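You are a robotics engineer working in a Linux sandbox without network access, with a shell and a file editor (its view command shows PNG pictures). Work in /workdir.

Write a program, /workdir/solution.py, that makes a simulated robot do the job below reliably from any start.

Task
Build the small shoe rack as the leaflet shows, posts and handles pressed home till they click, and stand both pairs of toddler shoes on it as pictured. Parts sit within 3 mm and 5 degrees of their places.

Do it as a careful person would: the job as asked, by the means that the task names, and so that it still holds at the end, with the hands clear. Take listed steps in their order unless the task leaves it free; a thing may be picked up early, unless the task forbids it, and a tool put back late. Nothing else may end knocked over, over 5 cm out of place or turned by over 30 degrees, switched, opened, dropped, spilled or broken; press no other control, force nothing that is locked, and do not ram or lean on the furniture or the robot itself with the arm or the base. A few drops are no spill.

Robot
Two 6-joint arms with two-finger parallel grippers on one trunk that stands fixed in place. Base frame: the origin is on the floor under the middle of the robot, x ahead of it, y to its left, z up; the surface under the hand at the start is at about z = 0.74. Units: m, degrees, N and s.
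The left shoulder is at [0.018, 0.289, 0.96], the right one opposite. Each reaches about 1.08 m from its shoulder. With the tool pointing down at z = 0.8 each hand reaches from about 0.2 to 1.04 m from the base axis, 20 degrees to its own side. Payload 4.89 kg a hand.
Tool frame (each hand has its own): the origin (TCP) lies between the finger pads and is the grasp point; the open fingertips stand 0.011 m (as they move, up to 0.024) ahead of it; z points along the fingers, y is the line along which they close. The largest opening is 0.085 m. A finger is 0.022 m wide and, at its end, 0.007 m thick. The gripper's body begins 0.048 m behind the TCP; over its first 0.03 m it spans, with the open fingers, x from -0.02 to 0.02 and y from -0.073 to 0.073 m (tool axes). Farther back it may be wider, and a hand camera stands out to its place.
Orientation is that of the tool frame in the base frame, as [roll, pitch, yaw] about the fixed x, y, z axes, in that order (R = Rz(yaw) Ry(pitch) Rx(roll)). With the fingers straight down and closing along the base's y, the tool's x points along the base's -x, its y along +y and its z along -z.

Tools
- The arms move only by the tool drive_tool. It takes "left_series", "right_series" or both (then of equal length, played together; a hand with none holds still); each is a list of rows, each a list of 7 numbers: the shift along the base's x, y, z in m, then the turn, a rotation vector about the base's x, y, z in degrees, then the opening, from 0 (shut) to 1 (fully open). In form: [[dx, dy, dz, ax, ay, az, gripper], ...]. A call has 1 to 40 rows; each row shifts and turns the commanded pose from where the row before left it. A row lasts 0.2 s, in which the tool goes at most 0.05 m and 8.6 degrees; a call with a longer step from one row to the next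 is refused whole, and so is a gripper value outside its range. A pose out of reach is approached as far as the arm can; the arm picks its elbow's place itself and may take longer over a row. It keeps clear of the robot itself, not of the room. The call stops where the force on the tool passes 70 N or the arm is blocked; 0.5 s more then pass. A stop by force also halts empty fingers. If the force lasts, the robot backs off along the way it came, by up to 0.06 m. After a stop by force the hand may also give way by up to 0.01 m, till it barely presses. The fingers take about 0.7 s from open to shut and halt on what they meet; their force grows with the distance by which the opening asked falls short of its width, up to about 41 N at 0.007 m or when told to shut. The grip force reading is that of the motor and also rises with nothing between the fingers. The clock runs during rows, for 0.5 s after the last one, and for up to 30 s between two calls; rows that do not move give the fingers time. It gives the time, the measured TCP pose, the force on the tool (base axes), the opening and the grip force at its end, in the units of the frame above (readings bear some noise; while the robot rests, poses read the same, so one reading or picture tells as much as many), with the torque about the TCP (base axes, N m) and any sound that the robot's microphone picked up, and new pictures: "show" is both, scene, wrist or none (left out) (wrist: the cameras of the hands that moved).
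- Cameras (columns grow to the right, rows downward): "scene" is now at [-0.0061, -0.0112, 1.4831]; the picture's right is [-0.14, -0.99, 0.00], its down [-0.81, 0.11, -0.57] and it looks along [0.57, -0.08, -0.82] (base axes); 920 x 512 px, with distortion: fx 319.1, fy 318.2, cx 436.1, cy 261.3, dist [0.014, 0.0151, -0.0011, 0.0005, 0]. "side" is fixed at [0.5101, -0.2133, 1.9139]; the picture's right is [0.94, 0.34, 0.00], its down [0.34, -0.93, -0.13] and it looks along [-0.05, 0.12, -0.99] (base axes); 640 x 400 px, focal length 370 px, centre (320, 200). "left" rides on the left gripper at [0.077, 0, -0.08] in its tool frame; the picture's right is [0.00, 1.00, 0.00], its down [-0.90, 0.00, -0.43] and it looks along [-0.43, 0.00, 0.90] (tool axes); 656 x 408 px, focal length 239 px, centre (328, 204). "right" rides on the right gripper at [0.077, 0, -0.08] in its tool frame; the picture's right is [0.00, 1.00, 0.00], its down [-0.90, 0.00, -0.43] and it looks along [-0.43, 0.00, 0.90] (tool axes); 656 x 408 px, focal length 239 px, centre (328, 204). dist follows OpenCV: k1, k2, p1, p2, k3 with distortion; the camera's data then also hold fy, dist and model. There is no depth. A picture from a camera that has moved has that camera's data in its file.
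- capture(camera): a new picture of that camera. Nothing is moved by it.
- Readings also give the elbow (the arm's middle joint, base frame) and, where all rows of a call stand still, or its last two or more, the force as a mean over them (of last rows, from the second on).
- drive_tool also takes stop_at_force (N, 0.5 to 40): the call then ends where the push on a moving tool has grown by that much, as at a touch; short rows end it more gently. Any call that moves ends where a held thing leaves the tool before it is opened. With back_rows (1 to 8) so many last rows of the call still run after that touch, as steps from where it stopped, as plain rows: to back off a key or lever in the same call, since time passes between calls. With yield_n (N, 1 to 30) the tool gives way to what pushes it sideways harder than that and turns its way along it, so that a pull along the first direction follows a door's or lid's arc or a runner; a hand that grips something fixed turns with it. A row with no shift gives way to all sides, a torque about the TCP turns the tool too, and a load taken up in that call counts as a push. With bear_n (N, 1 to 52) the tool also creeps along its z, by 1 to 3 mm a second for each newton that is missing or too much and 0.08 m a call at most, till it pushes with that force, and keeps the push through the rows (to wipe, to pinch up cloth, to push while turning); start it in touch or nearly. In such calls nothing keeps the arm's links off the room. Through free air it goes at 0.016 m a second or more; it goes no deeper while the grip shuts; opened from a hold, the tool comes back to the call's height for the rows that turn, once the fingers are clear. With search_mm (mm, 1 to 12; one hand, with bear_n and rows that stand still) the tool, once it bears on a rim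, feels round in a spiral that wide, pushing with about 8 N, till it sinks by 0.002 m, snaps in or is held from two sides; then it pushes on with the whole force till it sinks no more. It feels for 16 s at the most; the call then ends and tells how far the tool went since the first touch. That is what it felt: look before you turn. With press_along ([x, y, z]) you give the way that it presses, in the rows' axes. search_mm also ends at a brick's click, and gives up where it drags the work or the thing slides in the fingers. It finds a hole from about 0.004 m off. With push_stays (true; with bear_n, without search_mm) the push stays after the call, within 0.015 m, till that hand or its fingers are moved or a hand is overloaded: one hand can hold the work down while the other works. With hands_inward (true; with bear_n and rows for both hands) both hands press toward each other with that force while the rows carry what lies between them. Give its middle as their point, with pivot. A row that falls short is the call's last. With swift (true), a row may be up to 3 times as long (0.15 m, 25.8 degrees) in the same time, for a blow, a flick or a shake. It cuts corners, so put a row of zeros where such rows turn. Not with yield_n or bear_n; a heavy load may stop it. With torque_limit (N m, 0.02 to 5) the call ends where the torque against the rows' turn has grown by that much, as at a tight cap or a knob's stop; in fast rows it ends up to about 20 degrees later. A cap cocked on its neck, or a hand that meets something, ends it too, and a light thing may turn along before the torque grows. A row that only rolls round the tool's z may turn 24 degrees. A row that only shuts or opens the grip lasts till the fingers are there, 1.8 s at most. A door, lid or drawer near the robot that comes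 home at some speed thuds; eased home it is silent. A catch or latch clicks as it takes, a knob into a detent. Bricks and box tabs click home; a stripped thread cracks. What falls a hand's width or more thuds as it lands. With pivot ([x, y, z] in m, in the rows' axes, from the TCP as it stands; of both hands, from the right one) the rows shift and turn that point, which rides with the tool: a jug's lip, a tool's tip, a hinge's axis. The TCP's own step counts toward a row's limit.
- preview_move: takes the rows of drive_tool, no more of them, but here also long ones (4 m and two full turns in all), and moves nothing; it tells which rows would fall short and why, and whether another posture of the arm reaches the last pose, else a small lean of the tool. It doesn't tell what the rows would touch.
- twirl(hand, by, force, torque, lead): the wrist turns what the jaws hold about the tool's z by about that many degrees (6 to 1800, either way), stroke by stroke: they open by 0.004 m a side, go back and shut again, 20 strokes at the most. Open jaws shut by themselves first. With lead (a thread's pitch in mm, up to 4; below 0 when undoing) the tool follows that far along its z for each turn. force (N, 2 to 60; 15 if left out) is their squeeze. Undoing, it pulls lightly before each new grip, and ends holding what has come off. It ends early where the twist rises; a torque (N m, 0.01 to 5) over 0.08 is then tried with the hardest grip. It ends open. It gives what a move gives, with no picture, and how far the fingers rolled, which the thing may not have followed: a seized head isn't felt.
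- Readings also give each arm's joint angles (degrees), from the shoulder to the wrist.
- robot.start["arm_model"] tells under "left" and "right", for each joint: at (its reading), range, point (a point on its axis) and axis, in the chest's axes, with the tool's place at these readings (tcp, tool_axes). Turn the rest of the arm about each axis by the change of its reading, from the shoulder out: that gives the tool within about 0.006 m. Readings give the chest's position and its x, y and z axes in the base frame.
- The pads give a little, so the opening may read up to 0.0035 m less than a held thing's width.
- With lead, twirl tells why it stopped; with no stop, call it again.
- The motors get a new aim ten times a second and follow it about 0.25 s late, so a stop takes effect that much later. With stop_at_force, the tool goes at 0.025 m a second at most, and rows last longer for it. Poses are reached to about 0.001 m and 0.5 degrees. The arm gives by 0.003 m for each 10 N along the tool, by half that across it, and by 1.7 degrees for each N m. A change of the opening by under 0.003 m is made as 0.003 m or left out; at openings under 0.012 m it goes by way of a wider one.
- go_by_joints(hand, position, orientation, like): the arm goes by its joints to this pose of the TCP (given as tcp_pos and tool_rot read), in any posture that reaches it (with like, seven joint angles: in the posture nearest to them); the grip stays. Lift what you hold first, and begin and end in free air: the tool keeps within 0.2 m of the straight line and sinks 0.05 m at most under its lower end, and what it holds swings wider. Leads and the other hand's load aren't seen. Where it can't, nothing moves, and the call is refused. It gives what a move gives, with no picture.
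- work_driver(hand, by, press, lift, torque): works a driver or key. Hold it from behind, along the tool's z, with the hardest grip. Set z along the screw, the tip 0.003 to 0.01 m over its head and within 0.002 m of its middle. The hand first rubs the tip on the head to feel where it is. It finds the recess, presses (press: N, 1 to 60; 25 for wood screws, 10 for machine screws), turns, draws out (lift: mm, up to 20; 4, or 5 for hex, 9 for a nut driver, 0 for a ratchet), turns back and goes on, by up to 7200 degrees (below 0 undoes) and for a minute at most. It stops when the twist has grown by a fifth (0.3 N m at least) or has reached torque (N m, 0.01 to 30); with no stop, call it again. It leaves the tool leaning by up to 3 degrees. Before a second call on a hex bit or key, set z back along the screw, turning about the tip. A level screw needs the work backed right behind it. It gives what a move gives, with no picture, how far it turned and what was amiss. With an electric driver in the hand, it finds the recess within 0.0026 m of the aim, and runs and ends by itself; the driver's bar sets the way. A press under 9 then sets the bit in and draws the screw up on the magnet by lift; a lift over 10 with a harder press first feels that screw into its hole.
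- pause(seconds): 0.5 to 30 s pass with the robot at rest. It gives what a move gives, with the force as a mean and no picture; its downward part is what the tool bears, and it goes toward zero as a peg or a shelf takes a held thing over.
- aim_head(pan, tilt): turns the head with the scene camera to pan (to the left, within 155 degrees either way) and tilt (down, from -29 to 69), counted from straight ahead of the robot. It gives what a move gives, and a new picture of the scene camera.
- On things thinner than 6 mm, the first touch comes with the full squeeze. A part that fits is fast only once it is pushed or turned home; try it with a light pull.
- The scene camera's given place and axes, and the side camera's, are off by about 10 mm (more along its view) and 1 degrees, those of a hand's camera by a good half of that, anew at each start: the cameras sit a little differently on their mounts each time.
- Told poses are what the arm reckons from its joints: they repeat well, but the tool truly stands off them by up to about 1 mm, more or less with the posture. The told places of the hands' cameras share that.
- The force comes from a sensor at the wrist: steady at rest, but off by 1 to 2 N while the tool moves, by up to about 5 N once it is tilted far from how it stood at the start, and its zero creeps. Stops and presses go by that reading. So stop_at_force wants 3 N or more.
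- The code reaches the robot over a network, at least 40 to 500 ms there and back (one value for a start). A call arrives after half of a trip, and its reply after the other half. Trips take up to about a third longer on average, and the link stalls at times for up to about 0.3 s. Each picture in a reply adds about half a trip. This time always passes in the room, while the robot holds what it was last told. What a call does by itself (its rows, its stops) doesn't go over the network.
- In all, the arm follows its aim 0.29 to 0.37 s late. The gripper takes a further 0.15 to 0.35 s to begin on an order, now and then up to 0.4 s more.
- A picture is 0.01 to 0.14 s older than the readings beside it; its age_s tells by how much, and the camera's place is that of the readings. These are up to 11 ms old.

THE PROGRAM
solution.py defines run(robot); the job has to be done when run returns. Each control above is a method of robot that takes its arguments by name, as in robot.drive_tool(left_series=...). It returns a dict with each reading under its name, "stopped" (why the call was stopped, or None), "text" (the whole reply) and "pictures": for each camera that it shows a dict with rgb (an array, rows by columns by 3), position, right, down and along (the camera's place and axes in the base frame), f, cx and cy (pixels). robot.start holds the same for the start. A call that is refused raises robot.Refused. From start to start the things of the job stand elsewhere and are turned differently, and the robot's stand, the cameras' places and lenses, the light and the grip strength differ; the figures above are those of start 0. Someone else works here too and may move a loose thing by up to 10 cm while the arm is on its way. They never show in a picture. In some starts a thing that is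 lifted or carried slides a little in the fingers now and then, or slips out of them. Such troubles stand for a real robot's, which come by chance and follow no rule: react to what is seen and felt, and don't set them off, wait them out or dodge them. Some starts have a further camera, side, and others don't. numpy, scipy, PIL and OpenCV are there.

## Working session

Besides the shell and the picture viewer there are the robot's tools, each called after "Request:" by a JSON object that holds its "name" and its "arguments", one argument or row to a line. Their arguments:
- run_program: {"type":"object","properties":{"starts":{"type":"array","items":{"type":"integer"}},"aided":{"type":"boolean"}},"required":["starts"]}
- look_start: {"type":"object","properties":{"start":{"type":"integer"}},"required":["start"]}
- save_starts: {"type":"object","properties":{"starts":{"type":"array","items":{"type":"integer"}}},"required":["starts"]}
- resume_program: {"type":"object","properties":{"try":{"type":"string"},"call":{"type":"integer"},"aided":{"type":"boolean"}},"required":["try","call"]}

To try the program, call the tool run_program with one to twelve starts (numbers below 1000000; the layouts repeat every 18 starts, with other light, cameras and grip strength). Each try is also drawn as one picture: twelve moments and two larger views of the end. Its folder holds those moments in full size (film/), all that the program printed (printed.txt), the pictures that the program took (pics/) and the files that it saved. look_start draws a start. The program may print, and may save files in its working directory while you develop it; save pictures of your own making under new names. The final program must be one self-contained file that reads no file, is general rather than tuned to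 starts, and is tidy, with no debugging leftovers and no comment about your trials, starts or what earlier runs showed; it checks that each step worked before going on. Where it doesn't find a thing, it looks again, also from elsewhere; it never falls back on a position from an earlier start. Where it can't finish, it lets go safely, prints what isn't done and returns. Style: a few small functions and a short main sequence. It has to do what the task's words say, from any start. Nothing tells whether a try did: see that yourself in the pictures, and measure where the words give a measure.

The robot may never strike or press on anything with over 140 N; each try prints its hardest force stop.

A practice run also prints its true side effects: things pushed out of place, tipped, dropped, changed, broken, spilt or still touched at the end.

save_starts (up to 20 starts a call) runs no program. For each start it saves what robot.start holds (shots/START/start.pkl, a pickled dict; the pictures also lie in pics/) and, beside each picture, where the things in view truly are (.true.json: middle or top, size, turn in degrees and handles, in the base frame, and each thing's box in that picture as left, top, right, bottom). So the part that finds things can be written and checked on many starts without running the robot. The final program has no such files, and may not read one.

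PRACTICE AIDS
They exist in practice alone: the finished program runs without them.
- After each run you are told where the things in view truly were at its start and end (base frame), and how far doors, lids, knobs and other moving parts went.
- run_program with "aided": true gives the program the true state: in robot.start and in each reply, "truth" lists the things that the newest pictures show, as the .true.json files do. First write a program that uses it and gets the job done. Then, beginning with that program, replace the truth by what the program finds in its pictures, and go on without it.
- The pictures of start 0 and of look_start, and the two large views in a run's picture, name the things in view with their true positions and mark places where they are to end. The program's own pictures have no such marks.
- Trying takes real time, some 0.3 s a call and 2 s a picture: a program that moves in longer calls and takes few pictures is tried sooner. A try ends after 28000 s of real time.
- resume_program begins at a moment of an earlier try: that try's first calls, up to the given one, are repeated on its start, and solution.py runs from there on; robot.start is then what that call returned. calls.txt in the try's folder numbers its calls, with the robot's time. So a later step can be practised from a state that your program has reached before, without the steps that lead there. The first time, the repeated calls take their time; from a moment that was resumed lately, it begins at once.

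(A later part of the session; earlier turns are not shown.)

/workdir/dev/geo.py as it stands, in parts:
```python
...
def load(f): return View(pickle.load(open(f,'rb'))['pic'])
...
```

```bash
cd /workdir; cat dev/geo.py; cat dev/m1.py; cat dev/m3.py; cat dev/m6.py; cat dev/mont.py
```

```text
import numpy as np, cv2, pickle
from scipy.optimize import least_squares
from scipy.spatial import ConvexHull
from scipy.spatial.transform import Rotation
np.set_printoptions(precision=4, suppress=True, linewidth=200)
inv=np.linalg.inv
def frame(x=0,y=0,z=0,rx=0,ry=0,rz=0):
    T=np.eye(4); T[:3,3]=x,y,z; T[:3,:3]=Rotation.from_euler('xyz',[rx,ry,rz],degrees=True).as_matrix(); return T
def apply(T,P): return np.asarray(P)@T[:3,:3].T+T[:3,3]
class Piece:
    def __init__(s,colour,pts):
        s.colour=colour; s.pts=np.array(pts,float)/1000; s._pl=None
    @property
    def planes(s):
        if s._pl is None: s._pl=np.unique(ConvexHull(s.pts).equations.round(6),axis=0)
        return s._pl
def box(c,xs,ys,zs): return Piece(c,[(x,y,z) for x in xs for y in ys for z in zs])
def ring(c,u,v,r,n=24):
    a=np.arange(n)[:,None]*2*np.pi/n
    return np.array(c)+r*1.005*(np.cos(a)*u+np.sin(a)*v)
def tube(c,a,b,r):
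    d=np.subtract(b,a); d=d/np.linalg.norm(d); u=np.cross(d,np.eye(3)[np.argmin(abs(d))]); u/=np.linalg.norm(u); v=np.cross(d,u)
    return Piece(c,np.vstack([ring(a,u,v,r),ring(b,u,v,r)]))
class View:
    def __init__(s,pic,fix=None):
        s.rgb=pic['rgb'].astype(np.float32)
        T=np.eye(4); T[:3,:3]=Rotation.from_matrix(np.c_[pic['right'],pic['down'],pic['along']]).as_matrix(); T[:3,3]=pic['position']
        s.told=T; s.fix=np.eye(4) if fix is None else fix; s.f=pic['f']; s.c=np.array([pic['cx'],pic['cy']])-0.5
        r,g,b=s.rgb.transpose(2,0,1)
        s.feat=dict(blue=b-r,white=np.minimum(r,g),black=-(r+g+b)/3,pink=(r+b)/2-g,teal=g-r)
    @property
    def cam(s): return s.told@s.fix
    def px(s,P,cam=None):
        q=apply(inv(s.cam if cam is None else cam),P); return q[...,:2]/np.maximum(q[...,2:],1e-3)*s.f+s.c
    def rays(s,uv):
        return np.c_[(uv-s.c)/s.f,np.ones(len(uv))]@s.cam[:3,:3].T
def cast(view,things,uv):
    D=view.rays(uv); depth=np.full(len(uv),np.inf); who=np.full(len(uv),-1); col=np.full(len(uv),'',object)
    for k,(model,T) in enumerate(things):
        o=apply(inv(T),view.cam[:3,3]); d=D@T[:3,:3]
        for p in model:
            q=view.px(apply(T,p.pts)); i=np.flatnonzero(((uv>=q.min(0))&(uv<=q.max(0))).all(1))
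            if not len(i): continue
            den=d[i]@p.planes[:,:3].T; t=-(p.planes[:,:3]@o+p.planes[:,3])/np.where(den==0,1e-12,den)
            a=np.where(den<0,t,-np.inf).max(1); b=np.where(den>=0,t,np.inf).min(1)
            h=(a<b)&(a>0)&(a<depth[i]); depth[i[h]]=a[h]; who[i[h]]=k; col[i[h]]=p.colour
    return depth,who,col
def outline(view,things,k,colours,gap=3):
    model,T=things[k]; rec=[]
    for n,p in enumerate(model):
        if p.colour not in colours: continue
        W=apply(T,p.pts); z=apply(inv(view.cam),W)[:,2]
        if z.min()<0.02: continue
        q=view.px(W); h=cv2.convexHull(q.astype(np.float32),returnPoints=False)[:,0]; h2=np.roll(h,-1)
        L=np.linalg.norm(q[h2]-q[h],axis=1); cs=np.r_[0,np.cumsum(L)]
        s=np.arange(gap/2,cs[-1],gap); e=np.searchsorted(cs,s,'right')-1; f=(s-cs[e])/L[e]
        f=f*z[h[e]]/(f*z[h[e]]+(1-f)*z[h2[e]])
        t=(q[h2[e]]-q[h[e]])/L[e,None]; nr=np.c_[t[:,1],-t[:,0]]
        rec.append(np.c_[np.full(len(s),n),h[e],h2[e],f,nr])
    if not rec: return np.zeros((0,6))
    rec=np.vstack(rec); W=apply(T,points(model,rec)); uv=view.px(W); nr=rec[:,4:]
    z=apply(inv(view.cam),W)[:,2]
    c=np.array([model[int(n)].colour for n in rec[:,0]],object)
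    d,w,cc=cast(view,things,np.vstack([uv-1*nr,uv+.3*nr,uv+2.5*nr])); d,w,cc=d.reshape(3,-1),w.reshape(3,-1),cc.reshape(3,-1)
    ok=(w[0]==k)&(cc[0]==c)&(cc[1]!=c)&(cc[2]!=c)&(cc[2]!='any')&(d[1]>z)&(d[2]>z-.003)&(uv>4).all(1)&(uv<np.array(view.rgb.shape[1::-1])-5).all(1)
    return rec[ok]
def points(model,rec):
    off=np.cumsum([0]+[len(p.pts) for p in model]); V=np.vstack([p.pts for p in model]); o=off[rec[:,0].astype(int)]
    return V[o+rec[:,1].astype(int)]*(1-rec[:,3:4])+V[o+rec[:,2].astype(int)]*rec[:,3:4]
def match(view,things,k,colours,reach,gap=3,thr=4):
    model,T=things[k]; rec=outline(view,things,k,colours,gap)
    if not len(rec): return rec,np.zeros((0,2))
    uv=view.px(apply(T,points(model,rec))); nr=rec[:,4:]; s=np.arange(-reach-2,reach+2.1,.5)
    prof=np.zeros((len(rec),len(s)),np.float32); c=np.array([model[int(n)].colour for n in rec[:,0]])
    for col in set(c):
        i=c==col
        for o in(-1,0,1):
            m=(uv[i,None]+s[None,:,None]*nr[i,None]+o*np.c_[-nr[i,1],nr[i,0]][:,None]).astype(np.float32)
            prof[i]+=cv2.remap(view.feat[col],m,None,cv2.INTER_LINEAR,borderMode=cv2.BORDER_REPLICATE)/3
    g=prof[:,:-4]-prof[:,4:]; s=s[2:-2]
    j=np.argmax((g*np.exp(-.5*(s/reach)**2))[:,2:-2],1)+2; r=np.arange(len(g))
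    for _ in range(2): j=np.clip(j+np.argmax(np.c_[g[r,j-1],g[r,j],g[r,j+1]],1)-1,1,len(s)-2)
    a,b,cc=g[r,j-1],g[r,j],g[r,j+1]
    ok=(b>2*thr)&(b>=a)&(b>=cc); d=s[j]+.25*(a-cc)/np.minimum(a-2*b+cc,-1e-6)
    return rec[ok],(uv+d[:,None]*nr)[ok]
def solve(build,x0,views,targets,reaches=(8,5,3,2),prior=None,gap=3,verbose=True):
    """build(x)->(things(list or fn of view idx), cams list). targets: [(k,colours)]"""
    x=np.array(x0,float)
    for reach in reaches:
        things,cams=build(x); M=[]
        for n,(v,c) in enumerate(zip(views,cams)):
            v.fix=inv(v.told)@c
            th=things(n) if callable(things) else things
            for k,cols in targets:
                rec,uv=match(v,th,k,cols,reach,gap)
                if len(rec): M.append((n,k,rec,uv))
        def res(x):
            things,cams=build(x); out=[]
            for n,k,rec,uv in M:
                th=things(n) if callable(things) else things
                out.append(((views[n].px(apply(th[k][1],points(th[k][0],rec)),cams[n])-uv)*rec[:,4:]).sum(1))
            if prior is not None: out.append(prior(x))
            return np.concatenate(out)
        r=least_squares(res,x,loss='cauchy',f_scale=reach/5,diff_step=None,x_scale=1.0,max_nfev=12); x=r.x
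        if verbose: print('reach',reach,'n',len(r.fun),'med',np.median(abs(r.fun)).round(3),x.round(2))
    things,cams=build(x)
    for v,c in zip(views,cams): v.fix=inv(v.told)@c
    return x
def draw(view,things,sc=2,ks=None,crop=None,wire=False):
    im=cv2.resize(view.rgb.astype(np.uint8),None,fx=sc,fy=sc,interpolation=cv2.INTER_CUBIC)
    for k in (range(len(things)) if ks is None else ks):
        model,T=things[k]
        if wire:
            for p in model:
                q=(view.px(apply(T,p.pts))+.5)*sc-.5
                for a in q: cv2.circle(im,tuple(np.round(a*16).astype(int).tolist()),16,(255,255,0),-1,cv2.LINE_AA,4)
        rec=outline(view,things,k,set(p.colour for p in model),2)
        if not len(rec): continue
        for a in (view.px(apply(T,points(model,rec)))+.5)*sc-.5: cv2.circle(im,tuple(np.round(a*16).astype(int).tolist()),10,(255,40,0),-1,cv2.LINE_AA,4)
    return im
def load(f): return View(pickle.load(open(f,'rb'))['pic'])
def save(name,ims,cols=2,flip=True):
    ims=[i[::-1,::-1] if flip else i for i in ims]
    h=max(i.shape[0] for i in ims); w=max(i.shape[1] for i in ims)
    W=np.zeros((h*((len(ims)+cols-1)//cols),w*cols,3),np.uint8)
    for n,i in enumerate(ims): W[n//cols*h:n//cols*h+i.shape[0],n%cols*w:n%cols*w+i.shape[1]]=i
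    cv2.imwrite(name,W[...,::-1])
def mm(x,y,z,rx=0,ry=0,rz=0): return frame(x/1000,y/1000,z/1000,rx,ry,rz)
import sys; sys.path.insert(0,'dev')
from geo import *
def tier(L=165,W=60,r=13.5,h=34,bw=12.8,b0=9.3,b1=26.8,rz=18.5,rr=5.5,bl=46.4):
    m=[tube('blue',(sx*L,sy*W,0),(sx*L,sy*W,h),r) for sx in(-1,1) for sy in (-1,1)]
    m+=[box('blue',(sx*L-bw,sx*L+bw),(-bl,bl),(b0,b1)) for sx in(-1,1)]
    m+=[tube('white',(-L+9,y*W/2,rz),(L-9,y*W/2,rz),rr) for y in range(-2,3)]
    return m
if __name__=='__main__':
  D='runs/004_start3/'
  TI=tier()
  for h,n in (('r',10),('l',7)):
    V=[load(D+f'cal_{h}{i}.pkl') for i in range(n)]
    def build(x): return [(TI,mm(638+x[6],-65+x[7],750+x[8],0,0,-90+x[9]))],[v.told@mm(*x[:6]) for v in V]
    x=solve(build,np.zeros(10),V,[(0,['blue'])],reaches=(14,10,8,5,3,2))
    np.save(D+f'fix_{h}.npy',x)
    save(f'v/cal_{h}.png',[draw(v,build(x)[0],1.5) for v in V[:8:2]])
import sys; sys.path.insert(0,'dev')
from geo import *
D='runs/004_start3/'
def rail(r=13,hs=20,w=13,l=74,b0=14,b1=27,top=40,wi=8,sl=6.2,pr=3.2,pt=45.5,ch=2):
    m=[tube('blue',(0,sy*60,0),(0,sy*60,hs),r) for sy in (-1,1)]
    m+=[box('blue',(-w,w),(-l,l),(b0,b1))]
    m+=[Piece('blue',[(x,y,z) for y in(-l,l) for x,z in((wi,b1),(w,b1),(w,top),(wi+ch,top),(wi,top-ch))])]
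    for c in(-75,-45,-15,15,45,75):
        a,b=max(c-15+sl,-l),min(c+15-sl,l)
        m+=[Piece('blue',[(x,y,z) for x in(-w,wi) for y,z in((a,b1),(b,b1),(b,top-ch),(b-ch*(c<70),top),(a+ch*(c>-70),top),(a,top-ch))])]
    m+=[tube('blue',(0,sy*45,top),(0,sy*45,pt),pr) for sy in(-1,1)]
    return m
def handle(w=13,l=74,t=6,y=60,h=42,r=5.5,c=14):
    m=[box('blue',(-w,w),(-l,l),(0,t))]
    path=[(0,-y,t)]+[(0,-y+c-c*np.cos(a),h-c+c*np.sin(a)) for a in np.linspace(0,np.pi/2,4)]
    path+=[(0,-b,z) for _,b,z in path[::-1]]
    return m+[tube('white',a,b,r) for a,b in zip(path,path[1:])]
if __name__=='__main__':
    fl=mm(*np.load(D+'fix_l.npy')[:6]); fr=mm(*np.load(D+'fix_r.npy')[:6])
    V=[load(D+f'{n}.pkl') for n in 'rail0 rail1 rail2 rail3 rail4 railb0'.split()]
    def build(x):
        m=rail(*x[7:16],x[16],45.5)
        return [(m,mm(453+x[0],50+x[1],750+x[6],0,0,-90+x[2])),(m,mm(437+x[3],118+x[4],750+x[6],0,0,-113+x[5]))],[v.told@fl for v in V]
    x0=np.r_[np.zeros(6),2.8,13,20,13,74,14,27,40,8,6.2,3.2]
    x=solve(build,x0,V,[(0,['blue']),(1,['blue'])],reaches=(6,4,3,2),gap=2,prior=lambda x:(x-x0)*.1)
    th=build(x)[0]
    save('v/a.png',[draw(V[0],th,4,wire=True)[50:850,550:1850],draw(V[4],th,4,wire=True)[0:1150,800:1900],draw(V[5],th,4,wire=True)[200:900,750:1850],draw(V[3],th,4,wire=True)[0:1000,800:1900]],cols=2)
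    V=[load(D+f'han{n}.pkl') for n in range(5)]
    def build(x):
        m=handle(*x[9:16])
        return [(m,mm(453+x[0],-185+x[1],750+x[8],0,0,-90+x[2])),(m,mm(420+x[3],-290+x[4],763+x[5],0,0,90+x[6])@mm(0,0,0,0,100+x[7],0))],[v.told@fr for v in V]
    x0=np.r_[np.zeros(9),13,74,6,60,42,5.5,14]
    save('v/b.png',[draw(v,build(x0)[0],1.5) for v in V[:4]],cols=2)
import sys; sys.path.insert(0,'dev')
from geo import *
from m1 import tier
D='runs/005_start10/'
# x, sole bottom, sole top, sole left, right, mid left, right, top dx, top z, top left, right
S0=np.array([
[-67.5,0,11,4,-3,4,-3,5,49,4,-3],
[-62,0,11,14,-13,14,-13,4,49,12,-11],
[-50,0,11,18,-17,18,-17,0,44,16,-15],
[-24,0,10,20,-17,19,-17,0,40,17,-15],
[-4,0,9,22,-17,20,-16,0,42,12,-12],
[12,0,9,26,-23,22,-20,0,39,10,-10],
[28,0,9,28,-28,23,-23,0,32,8,-8],
[44,1,10,24,-27.5,20,-23,0,28,8,-9],
[58,3,12,16,-22,13,-18,-1,26,4,-8],
[67.5,5,13,2,-8,2,-7,-7,22,1,-6]],float)
def shoe(S,colour,side=1):
    sole,up,top=[],[],[]
    for x,z0,z1,l,r,ml,mr,dx,z,tl,tr in S:
        i=1.0; xi=x*(1-i/67)
        sole.append([(x,y*side,h) for y in(l,r) for h in(z0,z1)])
        up.append([(xi,(l-i)*side,z1),(xi,(r+i)*side,z1),(xi+dx*.3,ml*side,z1+(z-z1)*.55),(xi+dx*.3,mr*side,z1+(z-z1)*.55),(xi+dx,tl*side,z),(xi+dx,tr*side,z)])
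        top.append([(xi+dx,y*side,z+h) for y in(tl,tr) for h in(0,5)])
    m=[Piece('white',a+b) for a,b in zip(sole,sole[1:])]+[Piece(colour,a+b) for a,b in zip(up,up[1:])]
    m+=[Piece('white',a+b) for a,b in zip(top[:3],top[1:4])]
    m+=[Piece('any',[(x,y*s,z) for x,y,z in((-22,17,66),(-24,19,38),(8,18,28),(30,9,32),(28,8,35),(0,10,53)) for s in(-1,1)])]
    return m
if __name__=='__main__':
    V=[load(D+f'cal_l{i}.pkl') for i in range(3)]; TI=tier()
    def build(x): return [(TI,mm(638+x[6],-15+x[7],750+x[8],0,0,-90+x[9]))],[v.told@mm(*x[:6]) for v in V]
    x=solve(build,np.zeros(10),V,[(0,['blue','white'])],reaches=(14,10,8,5,3,2),prior=lambda x:x[8:9]*np.ones(400))
    fl=mm(*x[:6]); np.save(D+'fix_l.npy',x)
    V=[load(D+f'shoe{k}_{i}.pkl') for k in(0,1) for i in range(10)]
    for v in V: v.fix=fl
    P=[('pink',1,638,260,4),('teal',-1,463,261,7),('teal',1,641,393,-5),('pink',-1,413,421,-37)]
    def build(x):
        S=x[:S0.size].reshape(S0.shape); d=x[S0.size:].reshape(4,3)
        return [(shoe(S,c,s),mm(a+e[0],b+e[1],750,0,0,y+e[2])) for (c,s,a,b,y),e in zip(P,d)],[v.told@fl for v in V]
    x0=np.r_[S0.ravel(),np.zeros(12)]
    w=np.r_[np.tile([3,1,.5,.5,.5,.5,.5,.5,.5,.5,.5],len(S0)),np.full(12,3)]
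    x=solve(build,x0,V,[(k,['white',P[k][0]]) for k in range(4)],reaches=(6,4,3,3),gap=4,prior=lambda x:np.tile((x-x0)*w*.1,16),verbose=False)
    print(x[:S0.size].reshape(S0.shape).round(1)); print(x[S0.size:].reshape(4,3)); np.save('dev/shoe.npy',x[:S0.size].reshape(S0.shape))
    th=build(x)[0]
    save('v/a.png',[draw(V[i],th,2.5)[0:620,400:1400] for i in (1,4,5,8,10,16)],cols=2)
import sys,pickle,numpy as np
from PIL import Image
# usage: mont.py out cols scale files...
out,cols,sc=sys.argv[1],int(sys.argv[2]),float(sys.argv[3])
ims=[]
for f in sys.argv[4:]:
    if f.endswith('.pkl'): im=Image.fromarray(pickle.load(open(f,'rb'))['pic']['rgb']).rotate(180)
    else:
        im=Image.open(f).convert('RGB')
        if f.endswith('_left.png') or f.endswith('_right.png'): im=im.rotate(180)
    ims.append(im.resize((int(im.width*sc),int(im.height*sc)),Image.LANCZOS))
w=max(i.width for i in ims);h=max(i.height for i in ims)
W=Image.new('RGB',(w*cols,h*((len(ims)+cols-1)//cols)))
for i,im in enumerate(ims): W.paste(im,((i%cols)*w,(i//cols)*h))
W.save(out)
```

```bash
cd /workdir; ls shots/0 shots/0/pics runs/004_start3 runs/005_start10 runs/005_start2; python3 dev/mont.py v/a.png 3 0.7 shots/{0,3,4,7,9,10}/pics/*scene.png; cat shots/0/pics/*scene.true.json | head -c 5000
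```

```text
runs/004_start3:
cal_l0.pkl
cal_l1.pkl
cal_l2.pkl
cal_l3.pkl
cal_l4.pkl
cal_l5.pkl
cal_l6.pkl
cal_r0.pkl
cal_r1.pkl
cal_r2.pkl
cal_r3.pkl
cal_r4.pkl
cal_r5.pkl
cal_r6.pkl
cal_r7.pkl
cal_r8.pkl
cal_r9.pkl
calls.txt
film
film.png
fix_l.npy
fix_r.npy
han0.pkl
han1.pkl
han2.pkl
han3.pkl
han4.pkl
leaf0.pkl
leaf1.pkl
leaf2.pkl
leaf3.pkl
leaf4.pkl
leaf5.pkl
pics
printed.txt
rail0.pkl
rail1.pkl
rail2.pkl
rail3.pkl
rail4.pkl
railb0.pkl
sock0.pkl
sock1.pkl
sock2.pkl
solution.py

runs/005_start10:
cal_l0.pkl
cal_l1.pkl
cal_l2.pkl
calls.txt
film
film.png
fix_l.npy
leaf0.pkl
leaf1.pkl
pics
printed.txt
shoe0_0.pkl
shoe0_1.pkl
shoe0_2.pkl
shoe0_3.pkl
shoe0_4.pkl
shoe0_5.pkl
shoe0_6.pkl
shoe0_7.pkl
shoe0_8.pkl
shoe0_9.pkl
shoe1_0.pkl
shoe1_1.pkl
shoe1_2.pkl
shoe1_3.pkl
shoe1_4.pkl
shoe1_5.pkl
shoe1_6.pkl
shoe1_7.pkl
shoe1_8.pkl
shoe1_9.pkl
solution.py

runs/005_start2:
calls.txt
film
film.png
pics
post0.pkl
post1.pkl
post2.pkl
post3.pkl
printed.txt
solution.py

shots/0:
pics
start.pkl

shots/0/pics:
000_left.json
000_left.png
000_left.true.json
000_right.json
000_right.png
000_right.true.json
000_scene.json
000_scene.png
000_scene.true.json
000_side.json
000_side.png
000_side.true.json
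{"time_s": 0.0, "things": [{"name": "bottom tier", "centre": [0.638, -0.065, 0.767], "size": [0.358, 0.148, 0.034], "yaw": -90.0, "tilt": 0, "foot_top_z": [0.75, 0.784], "box": [362, 194, 485, 250]}, {"name": "end rail", "centre": [0.46, 0.021, 0.773], "size": [0.026, 0.148, 0.046], "yaw": 100.0, "tilt": 0, "foot_top_z": [0.75, 0.795], "box": [387, 248, 411, 299]}, {"name": "end rail", "centre": [0.453, 0.118, 0.773], "size": [0.026, 0.148, 0.046], "yaw": -90.0, "tilt": 0, "foot_top_z": [0.75, 0.795], "box": [356, 252, 370, 307]}, {"name": "shelf rod", "centre": [0.548, -0.316, 0.763], "size": [0.342, 0.011, 0.011], "yaw": 0.0, "tilt": 0, "foot_top_z": [0.758, 0.769], "box": [494, 193, 531, 285]}, {"name": "shelf rod", "centre": [0.548, -0.358, 0.763], "size": [0.342, 0.011, 0.011], "yaw": 0.0, "tilt": 0, "foot_top_z": [0.758, 0.769], "box": [506, 193, 546, 282]}, {"name": "shelf rod", "centre": [0.548, -0.4, 0.763], "size": [0.342, 0.011, 0.011], "yaw": 0.0, "tilt": 0, "foot_top_z": [0.758, 0.769], "box": [519, 191, 561, 280]}, {"name": "shelf rod", "centre": [0.548, -0.442, 0.763], "size": [0.342, 0.011, 0.011], "yaw": 0.0, "tilt": 0, "foot_top_z": [0.758, 0.769], "box": [532, 189, 577, 278]}, {"name": "shelf rod", "centre": [0.548, -0.484, 0.763], "size": [0.342, 0.011, 0.011], "yaw": 0.0, "tilt": 0, "foot_top_z": [0.758, 0.769], "box": [544, 188, 591, 277]}, {"name": "left pink toddler shoe", "centre": [0.638, 0.21, 0.783], "size": [0.135, 0.057, 0.066], "yaw": 4.0, "tilt": 0, "foot_top_z": [0.75, 0.816], "box": [320, 214, 341, 252]}, {"name": "right pink toddler shoe", "centre": [0.434, 0.355, 0.783], "size": [0.135, 0.057, 0.066], "yaw": 170.0, "tilt": 0, "foot_top_z": [0.75, 0.816], "box": [254, 269, 285, 324]}, {"name": "left teal toddler shoe", "centre": [0.657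, 0.396, 0.781], "size": [0.135, 0.057, 0.066], "yaw": 30.0, "tilt": 14, "foot_top_z": [0.735, 0.827], "box": [256, 220, 283, 252]}, {"name": "right teal toddler shoe", "centre": [0.404, 0.201, 0.783], "size": [0.135, 0.057, 0.066], "yaw": 21.0, "tilt": 0, "foot_top_z": [0.75, 0.816], "box": [315, 280, 346, 325]}, {"name": "rack post", "centre": [0.412, -0.029, 0.812], "size": [0.016, 0.016, 0.125], "yaw": -90.0, "tilt": 0, "foot_top_z": [0.75, 0.875], "box": [413, 260, 422, 289]}, {"name": "rack post", "centre": [0.484, -0.029, 0.812], "size": [0.016, 0.016, 0.125], "yaw": -90.0, "tilt": 0, "foot_top_z": [0.75, 0.875], "box": [410, 236, 419, 266]}, {"name": "rack post", "centre": [0.412, -0.101, 0.812], "size": [0.016, 0.016, 0.125], "yaw": -90.0, "tilt": 0, "foot_top_z": [0.75, 0.875], "box": [443, 256, 451, 285]}, {"name": "rack post", "centre": [0.484, -0.101, 0.812], "size": [0.016, 0.016, 0.125], "yaw": -90.0, "tilt": 0, "foot_top_z": [0.75, 0.875], "box": [439, 233, 446, 264]}]}
```

View /workdir/start0/pics/000_scene.png

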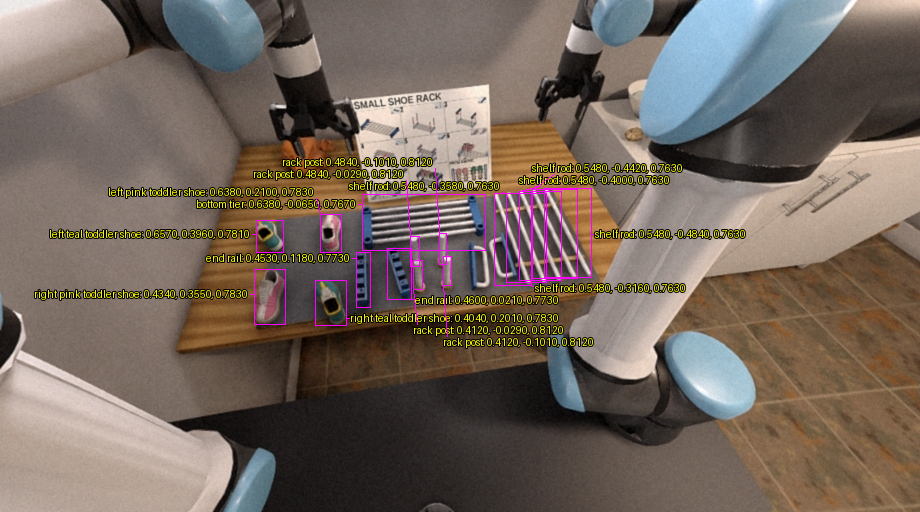

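```bash
cd /workdir; python3 dev/mont.py v/a.png 3 1 runs/004_start3/{cal_r0,cal_r3,cal_l0,han0,han1,han3,rail0,rail4,sock0}.pkl; cat runs/005_start2/printed.txt | cut -c1-220 | head -50; cat runs/005_start2/calls.txt | head -20; cat shots/0/pics/000_scene.json
```

```text
at post [0.4349, -0.0292, 0.8631] [179.7, 0.2, -180.0] [0.1, 0.4, 0.7] [-0.07, 0.02, 0.04] 0.0418 0.0 8.9 None []
grip [0.4349, -0.0293, 0.8632] [179.7, 0.2, -180.0] [0.2, 0.3, 0.7] [-0.08, 0.02, 0.04] 0.0161 27.9 11.0 None []
lift [0.4337, -0.0294, 1.0001] [179.9, -0.1, 180.0] [-0.2, 0.5, -0.3] [-0.07, -0.01, 0.0] 0.0161 28.0 12.9 None []
above [0.648, 0.0999, 0.9028] [-179.9, 0.2, 180.0] [-0.2, 0.6, 0.1] [-0.06, -0.04, 0.01] 0.0161 27.8 17.3 None []
STOPPED stopped in row 8 (right hand): the force on the tool changed by as much as was asked; the commanded pose now lies on the row's line, as far along as the tool got
touch [0.6487, 0.1002, 0.8764] [-179.9, 0.3, 180.0] [0.4, 0.8, 1.5] [-0.09, 0.0, 0.02] 0.0161 28.1 19.8 stopped in row 8 (right hand): the force on the tool changed by as much as was asked; the commanded pose now lies on
  push [0.6487, 0.1003, 0.8764] [-179.9, 0.2, 180.0] [0.0, 0.5, 4.9] [-0.13, 0.05, 0.03] 0.0161 27.9 20.8 None []
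  push [0.6486, 0.1004, 0.8763] [-179.9, 0.3, 180.0] [0.3, 0.3, 8.6] [-0.22, 0.01, 0.02] 0.0161 28.0 21.9 None []
  push [0.6487, 0.1006, 0.8762] [-179.9, 0.2, 180.0] [0.3, -0.3, 12.0] [-0.18, 0.0, 0.02] 0.0161 27.6 22.9 None []
  push [0.649, 0.1001, 0.8751] [179.9, 0.1, -180.0] [-0.8, 0.5, 13.6] [-0.09, 0.07, 0.02] 0.0161 27.2 23.9 None ['heard: snap']
  push [0.649, 0.1003, 0.8751] [-180.0, 0.1, -180.0] [-0.5, -1.4, 17.6] [-0.14, 0.05, 0.01] 0.0161 28.0 25.0 None []
  push [0.6489, 0.1002, 0.875] [179.9, 0.3, 180.0] [-0.4, -0.2, 20.8] [-0.1, 0.06, 0.02] 0.0161 27.6 26.0 None []
open [0.6489, 0.1001, 0.875] [179.9, 0.3, 180.0] [-0.1, 0.5, 0.2] [-0.05, -0.03, 0.02] 0.0425 0.0 27.9 None []
up [0.6469, 0.0996, 0.9486] [-179.7, -0.3, 180.0] [-0.6, -0.1, -0.5] [0.03, -0.07, -0.01] 0.0425 0.0 29.3 None []
[{'name': 'bottom tier', 'centre': [0.588, -0.065, 0.767], 'size': [0.358, 0.148, 0.034], 'yaw': -90.0, 'tilt': 0, 'foot_top_z': [0.75, 0.784]}, {'name': 'rack post', 'centre': [0.362, -0.029, 0.812], 'size': [0.016, 0.0
at post [0.4345, -0.1005, 0.8628] [180.0, -0.1, 180.0] [-0.2, 0.1, 0.7] [-0.01, -0.02, 0.02] 0.0425 0.1 33.4 None []
grip [0.4346, -0.1005, 0.863] [179.9, -0.1, 180.0] [-0.1, 0.3, 0.6] [-0.02, 0.0, 0.01] 0.0161 27.6 35.7 None []
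lift [0.4339, -0.1015, 0.9999] [-179.7, 0.1, -180.0] [0.0, -0.1, -1.2] [0.01, -0.01, 0.01] 0.0161 27.4 37.6 None []
above [0.6476, -0.23, 0.9029] [-179.7, 0.2, 180.0] [-0.4, 0.5, -0.5] [-0.08, -0.05, 0.01] 0.0161 27.8 42.0 None []
STOPPED stopped in row 8 (right hand): the force on the tool changed by as much as was asked; the commanded pose now lies on the row's line, as far along as the tool got
touch [0.6488, -0.2293, 0.8761] [-179.7, 0.3, 180.0] [0.3, 0.7, 1.4] [-0.06, -0.06, 0.02] 0.0161 27.9 44.5 stopped in row 8 (right hand): the force on the tool changed by as much as was asked; the commanded pose now lies
  push [0.6486, -0.2297, 0.8761] [-179.9, 0.2, -179.9] [0.2, 0.2, 4.3] [-0.03, -0.09, 0.03] 0.0161 27.7 45.6 None []
  push [0.6484, -0.2295, 0.876] [-179.9, 0.3, -179.9] [0.4, 0.0, 8.6] [-0.06, -0.08, 0.03] 0.0161 27.6 46.6 None []
  push [0.6491, -0.2294, 0.8759] [-179.9, 0.1, -179.9] [-1.7, -0.2, 12.9] [-0.02, 0.02, 0.03] 0.0161 27.8 47.6 None []
  push [0.6486, -0.2298, 0.8749] [-180.0, 0.2, -179.9] [-1.6, 1.2, 16.1] [0.02, 0.05, 0.0] 0.0161 28.0 48.7 None ['heard: snap']
  push [0.6488, -0.2297, 0.8749] [-179.9, 0.2, -180.0] [-4.0, -0.6, 20.6] [-0.02, 0.13, -0.01] 0.0161 27.4 49.7 None []
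  push [0.6487, -0.2296, 0.873] [-179.9, 0.4, -180.0] [-1.2, -0.6, 19.8] [-0.07, 0.02, 0.03] 0.0161 28.0 50.7 None []
open [0.6495, -0.2298, 0.8731] [-179.9, 0.4, -180.0] [0.0, 0.7, 0.3] [-0.08, -0.02, 0.01] 0.0425 0.1 52.8 None []
up [0.6464, -0.2304, 0.9507] [179.9, -0.3, -179.9] [-0.3, 0.5, -0.2] [-0.06, -0.04, 0.02] 0.0425 0.0 54.2 None []
[{'name': 'bottom tier', 'centre': [0.588, -0.065, 0.767], 'size': [0.358, 0.148, 0.034], 'yaw': -90.0, 'tilt': 0, 'foot_top_z': [0.75, 0.784]}, {'name': 'rack post', 'centre': [0.362, -0.029, 0.812], 'size': [0.016, 0.0
at post [0.3622, -0.0288, 0.8627] [179.7, -0.1, 180.0] [-0.1, 0.4, 0.1] [-0.08, 0.0, 0.05] 0.0425 0.0 58.5 None []
grip [0.3621, -0.0289, 0.8627] [179.7, -0.1, 180.0] [-0.1, 0.2, 0.2] [-0.07, -0.02, 0.03] 0.0161 27.7 60.2 None []
lift [0.3621, -0.029, 1.0002] [180.0, 0.1, 180.0] [0.3, 0.5, -0.6] [-0.06, 0.04, 0.01] 0.0161 27.7 62.0 None []
above [0.5273, 0.0993, 0.903] [180.0, 0.1, 180.0] [0.5, 0.7, 0.0] [-0.1, 0.09, 0.03] 0.0155 28.2 66.3 None []
STOPPED stopped in row 8 (right hand): the force on the tool changed by as much as was asked; the commanded pose now lies on the row's line, as far along as the tool got
touch [0.5282, 0.1, 0.8758] [180.0, 0.1, 180.0] [0.5, 0.7, 1.4] [-0.07, 0.04, 0.02] 0.0155 27.2 68.8 stopped in row 8 (right hand): the force on the tool changed by as much as was asked; the commanded pose now lies on th
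  bear [0.5292, 0.1002, 0.8621] [180.0, 0.0, 180.0] [-0.2, -1.7, 15.8] [-0.24, 0.02, 0.03] 0.0155 28.8 71.2 None ['heard: snap']
open [0.5292, 0.1001, 0.8621] [180.0, 0.0, 180.0] [-0.3, 0.7, 0.7] [-0.1, -0.04, 0.03] 0.0425 0.0 73.7 None []
up [0.5267, 0.1005, 0.952] [180.0, 0.0, 180.0] [-0.7, 0.0, -0.5] [-0.02, -0.09, 0.01] 0.0425 0.1 75.3 None []
[{'name': 'bottom tier', 'centre': [0.588, -0.065, 0.767], 'size': [0.358, 0.148, 0.034], 'yaw': -90.0, 'tilt': 0, 'foot_top_z': [0.75, 0.784]}, {'name': 'rack post', 'centre': [0.528, 0.1, 0.824], 'size': [0.016, 0.016,
at post [0.3618, -0.1009, 0.8631] [-179.9, -0.2, -179.9] [-0.2, 0.4, 0.2] [-0.07, -0.05, 0.02] 0.0425 0.1 79.2 None []
grip [0.3619, -0.1009, 0.8631] [-179.9, -0.2, -179.9] [0.1, 0.3, 0.3] [-0.07, 0.0, 0.02] 0.0161 28.0 80.8 None []
lift [0.3625, -0.1014, 1.0002] [-179.9, -0.2, -180.0] [0.3, 0.6, -0.3] [-0.1, 0.04, 0.01] 0.0161 27.9 82.7 None []
above [0.5285, -0.2298, 0.9029] [179.9, 0.0, -179.9] [-0.1, 0.2, 0.0] [-0.05, -0.02, 0.03] 0.0161 27.6 86.7 None []
STOPPED stopped in row 8 (right hand): the force on the tool changed by as much as was asked; the commanded pose now lies on the row's line, as far along as the tool got
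touch [0.5285, -0.23, 0.8765] [179.9, 0.0, -179.9] [0.0, 0.3, 1.3] [-0.04, -0.06, 0.01] 0.0161 28.1 89.2 stopped in row 8 (right hand): the force on the tool changed by as much as was asked; the commanded pose now lies o
  bear [0.5288, -0.2295, 0.8673] [-180.0, 0.3, -179.9] [-2.9, -0.8, 17.1] [-0.14, 0.04, -0.01] 0.0161 27.6 91.6 None ['heard: snap']
open [0.5288, -0.2296, 0.8673] [-180.0, 0.3, 180.0] [-0.2, 0.6, 0.6] [-0.1, -0.01, 0.01] 0.0425 0.0 93.5 None []
up [0.5273, -0.2303, 0.9527] [179.9, -0.2, -180.0] [-0.3, 0.6, -0.7] [-0.07, -0.05, 0.0] 0.0425 0.0 94.9 None []
[{'name': 'bottom tier', 'centre': [0.588, -0.065, 0.767], 'size': [0.358, 0.148, 0.034], 'yaw': -90.0, 'tilt': 0, 'foot_top_z': [0.75, 0.784]}, {'name': 'rack post', 'centre': [0.528, 0.1, 0.824], 'size': [0.016, 0.016,
1 1.8 s drive_tool
2 4.2 s drive_tool
3 7.5 s drive_tool
4 8.9 s drive_tool
5 11.0 s drive_tool
6 12.9 s drive_tool
7 15.5 s drive_tool
8 17.3 s drive_tool
9 17.5 s capture
10 19.8 s drive_tool
11 20.8 s drive_tool
12 21.9 s drive_tool
13 22.9 s drive_tool
14 23.9 s drive_tool
15 25.0 s drive_tool
16 26.0 s drive_tool
17 27.9 s drive_tool
18 29.3 s drive_tool
19 29.4 s capture
20 32.0 s drive_tool
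{"position": [-0.0061, -0.0112, 1.4831], "right": [-0.1383, -0.9904, 0.0], "down": [-0.8121, 0.1134, -0.5723], "along": [0.5668, -0.0792, -0.82], "f": 319.1, "cx": 436.1, "cy": 261.3, "fy": 318.2, "dist": [0.014, 0.0151, -0.0011, 0.0005, 0], "model": "radial", "age_s": 0.079}
```

View /workdir/v/a.png

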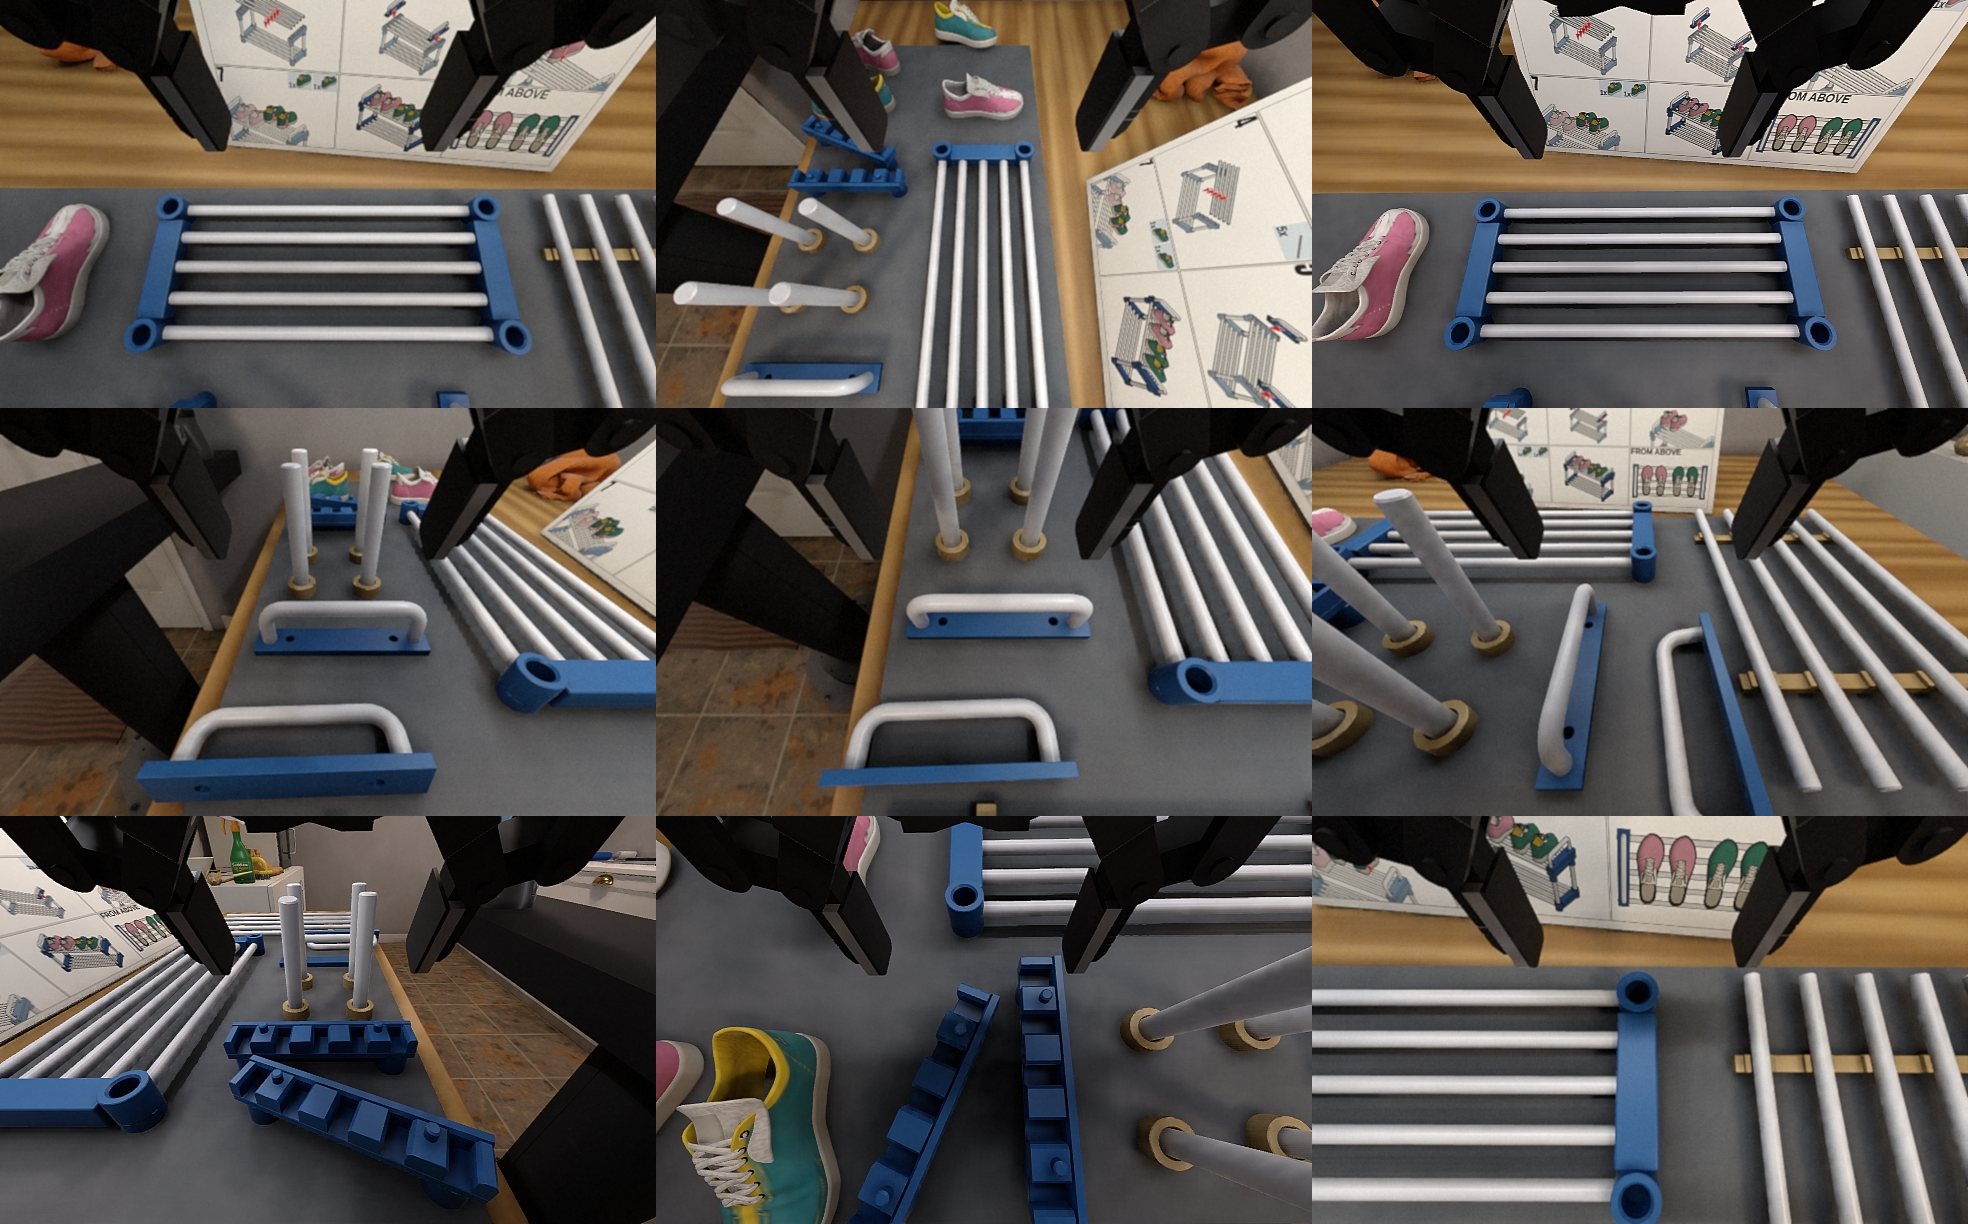

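```bash
cd /workdir; python3 - <<'E'
import pickle,json
for s in (2,3):
    d=json.load(open(f'shots/{s}/pics/000_scene.true.json'))
    for t in d['things']: print(s,t['name'],t['centre'],t['yaw'],t['tilt'])
E
tail -3 runs/005_start2/calls.txt; python3 dev/mont.py v/a.png 2 1.4 runs/005_start2/post{0,1,2,3}.pkl; ls runs/005_start2/film
```

```text
2 bottom tier [0.588, -0.065, 0.767] -90.0 0
2 end rail [0.403, 0.05, 0.773] -90.0 0
2 end rail [0.403, 0.118, 0.773] -90.0 0
2 shelf rod [0.498, -0.316, 0.763] 0.0 0
2 shelf rod [0.498, -0.358, 0.763] 0.0 0
2 shelf rod [0.498, -0.4, 0.763] 0.0 0
2 shelf rod [0.498, -0.442, 0.763] 0.0 0
2 shelf rod [0.498, -0.484, 0.763] 0.0 0
2 left pink toddler shoe [0.588, 0.21, 0.783] 4.0 0
2 right pink toddler shoe [0.424, 0.341, 0.783] -80.0 0
2 left teal toddler shoe [0.624, 0.406, 0.78] -100.0 8
2 right teal toddler shoe [0.405, 0.219, 0.783] 7.0 0
2 rack post [0.362, -0.029, 0.812] -90.0 0
2 rack post [0.434, -0.029, 0.812] -90.0 0
2 rack post [0.362, -0.101, 0.812] -90.0 0
2 rack post [0.434, -0.101, 0.812] -90.0 0
3 bottom tier [0.638, -0.065, 0.767] -90.0 0
3 end rail [0.453, 0.05, 0.773] -90.0 0
3 end rail [0.437, 0.118, 0.773] -113.0 0
3 shelf rod [0.548, -0.316, 0.763] 0.0 0
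3 shelf rod [0.548, -0.358, 0.763] 0.0 0
3 shelf rod [0.548, -0.4, 0.763] 0.0 0
3 shelf rod [0.548, -0.442, 0.763] 0.0 0
3 shelf rod [0.548, -0.484, 0.763] 0.0 0
3 left pink toddler shoe [0.638, 0.21, 0.783] 4.0 0
3 right pink toddler shoe [0.416, 0.329, 0.783] 155.0 0
3 left teal toddler shoe [0.602, 0.413, 0.778] -20.0 15
3 right teal toddler shoe [0.416, 0.212, 0.783] -174.0 0
3 rack post [0.412, -0.029, 0.812] -90.0 0
3 rack post [0.484, -0.029, 0.812] -90.0 0
3 rack post [0.412, -0.101, 0.812] -90.0 0
3 rack post [0.484, -0.101, 0.812] -90.0 0
58 93.5 s drive_tool
59 94.9 s drive_tool
60 95.1 s capture
00_0s.png
01_13s.png
02_20s.png
03_29s.png
04_42s.png
05_53s.png
06_54s.png
07_66s.png
08_75s.png
09_87s.png
10_93s.png
11_95s.png
```

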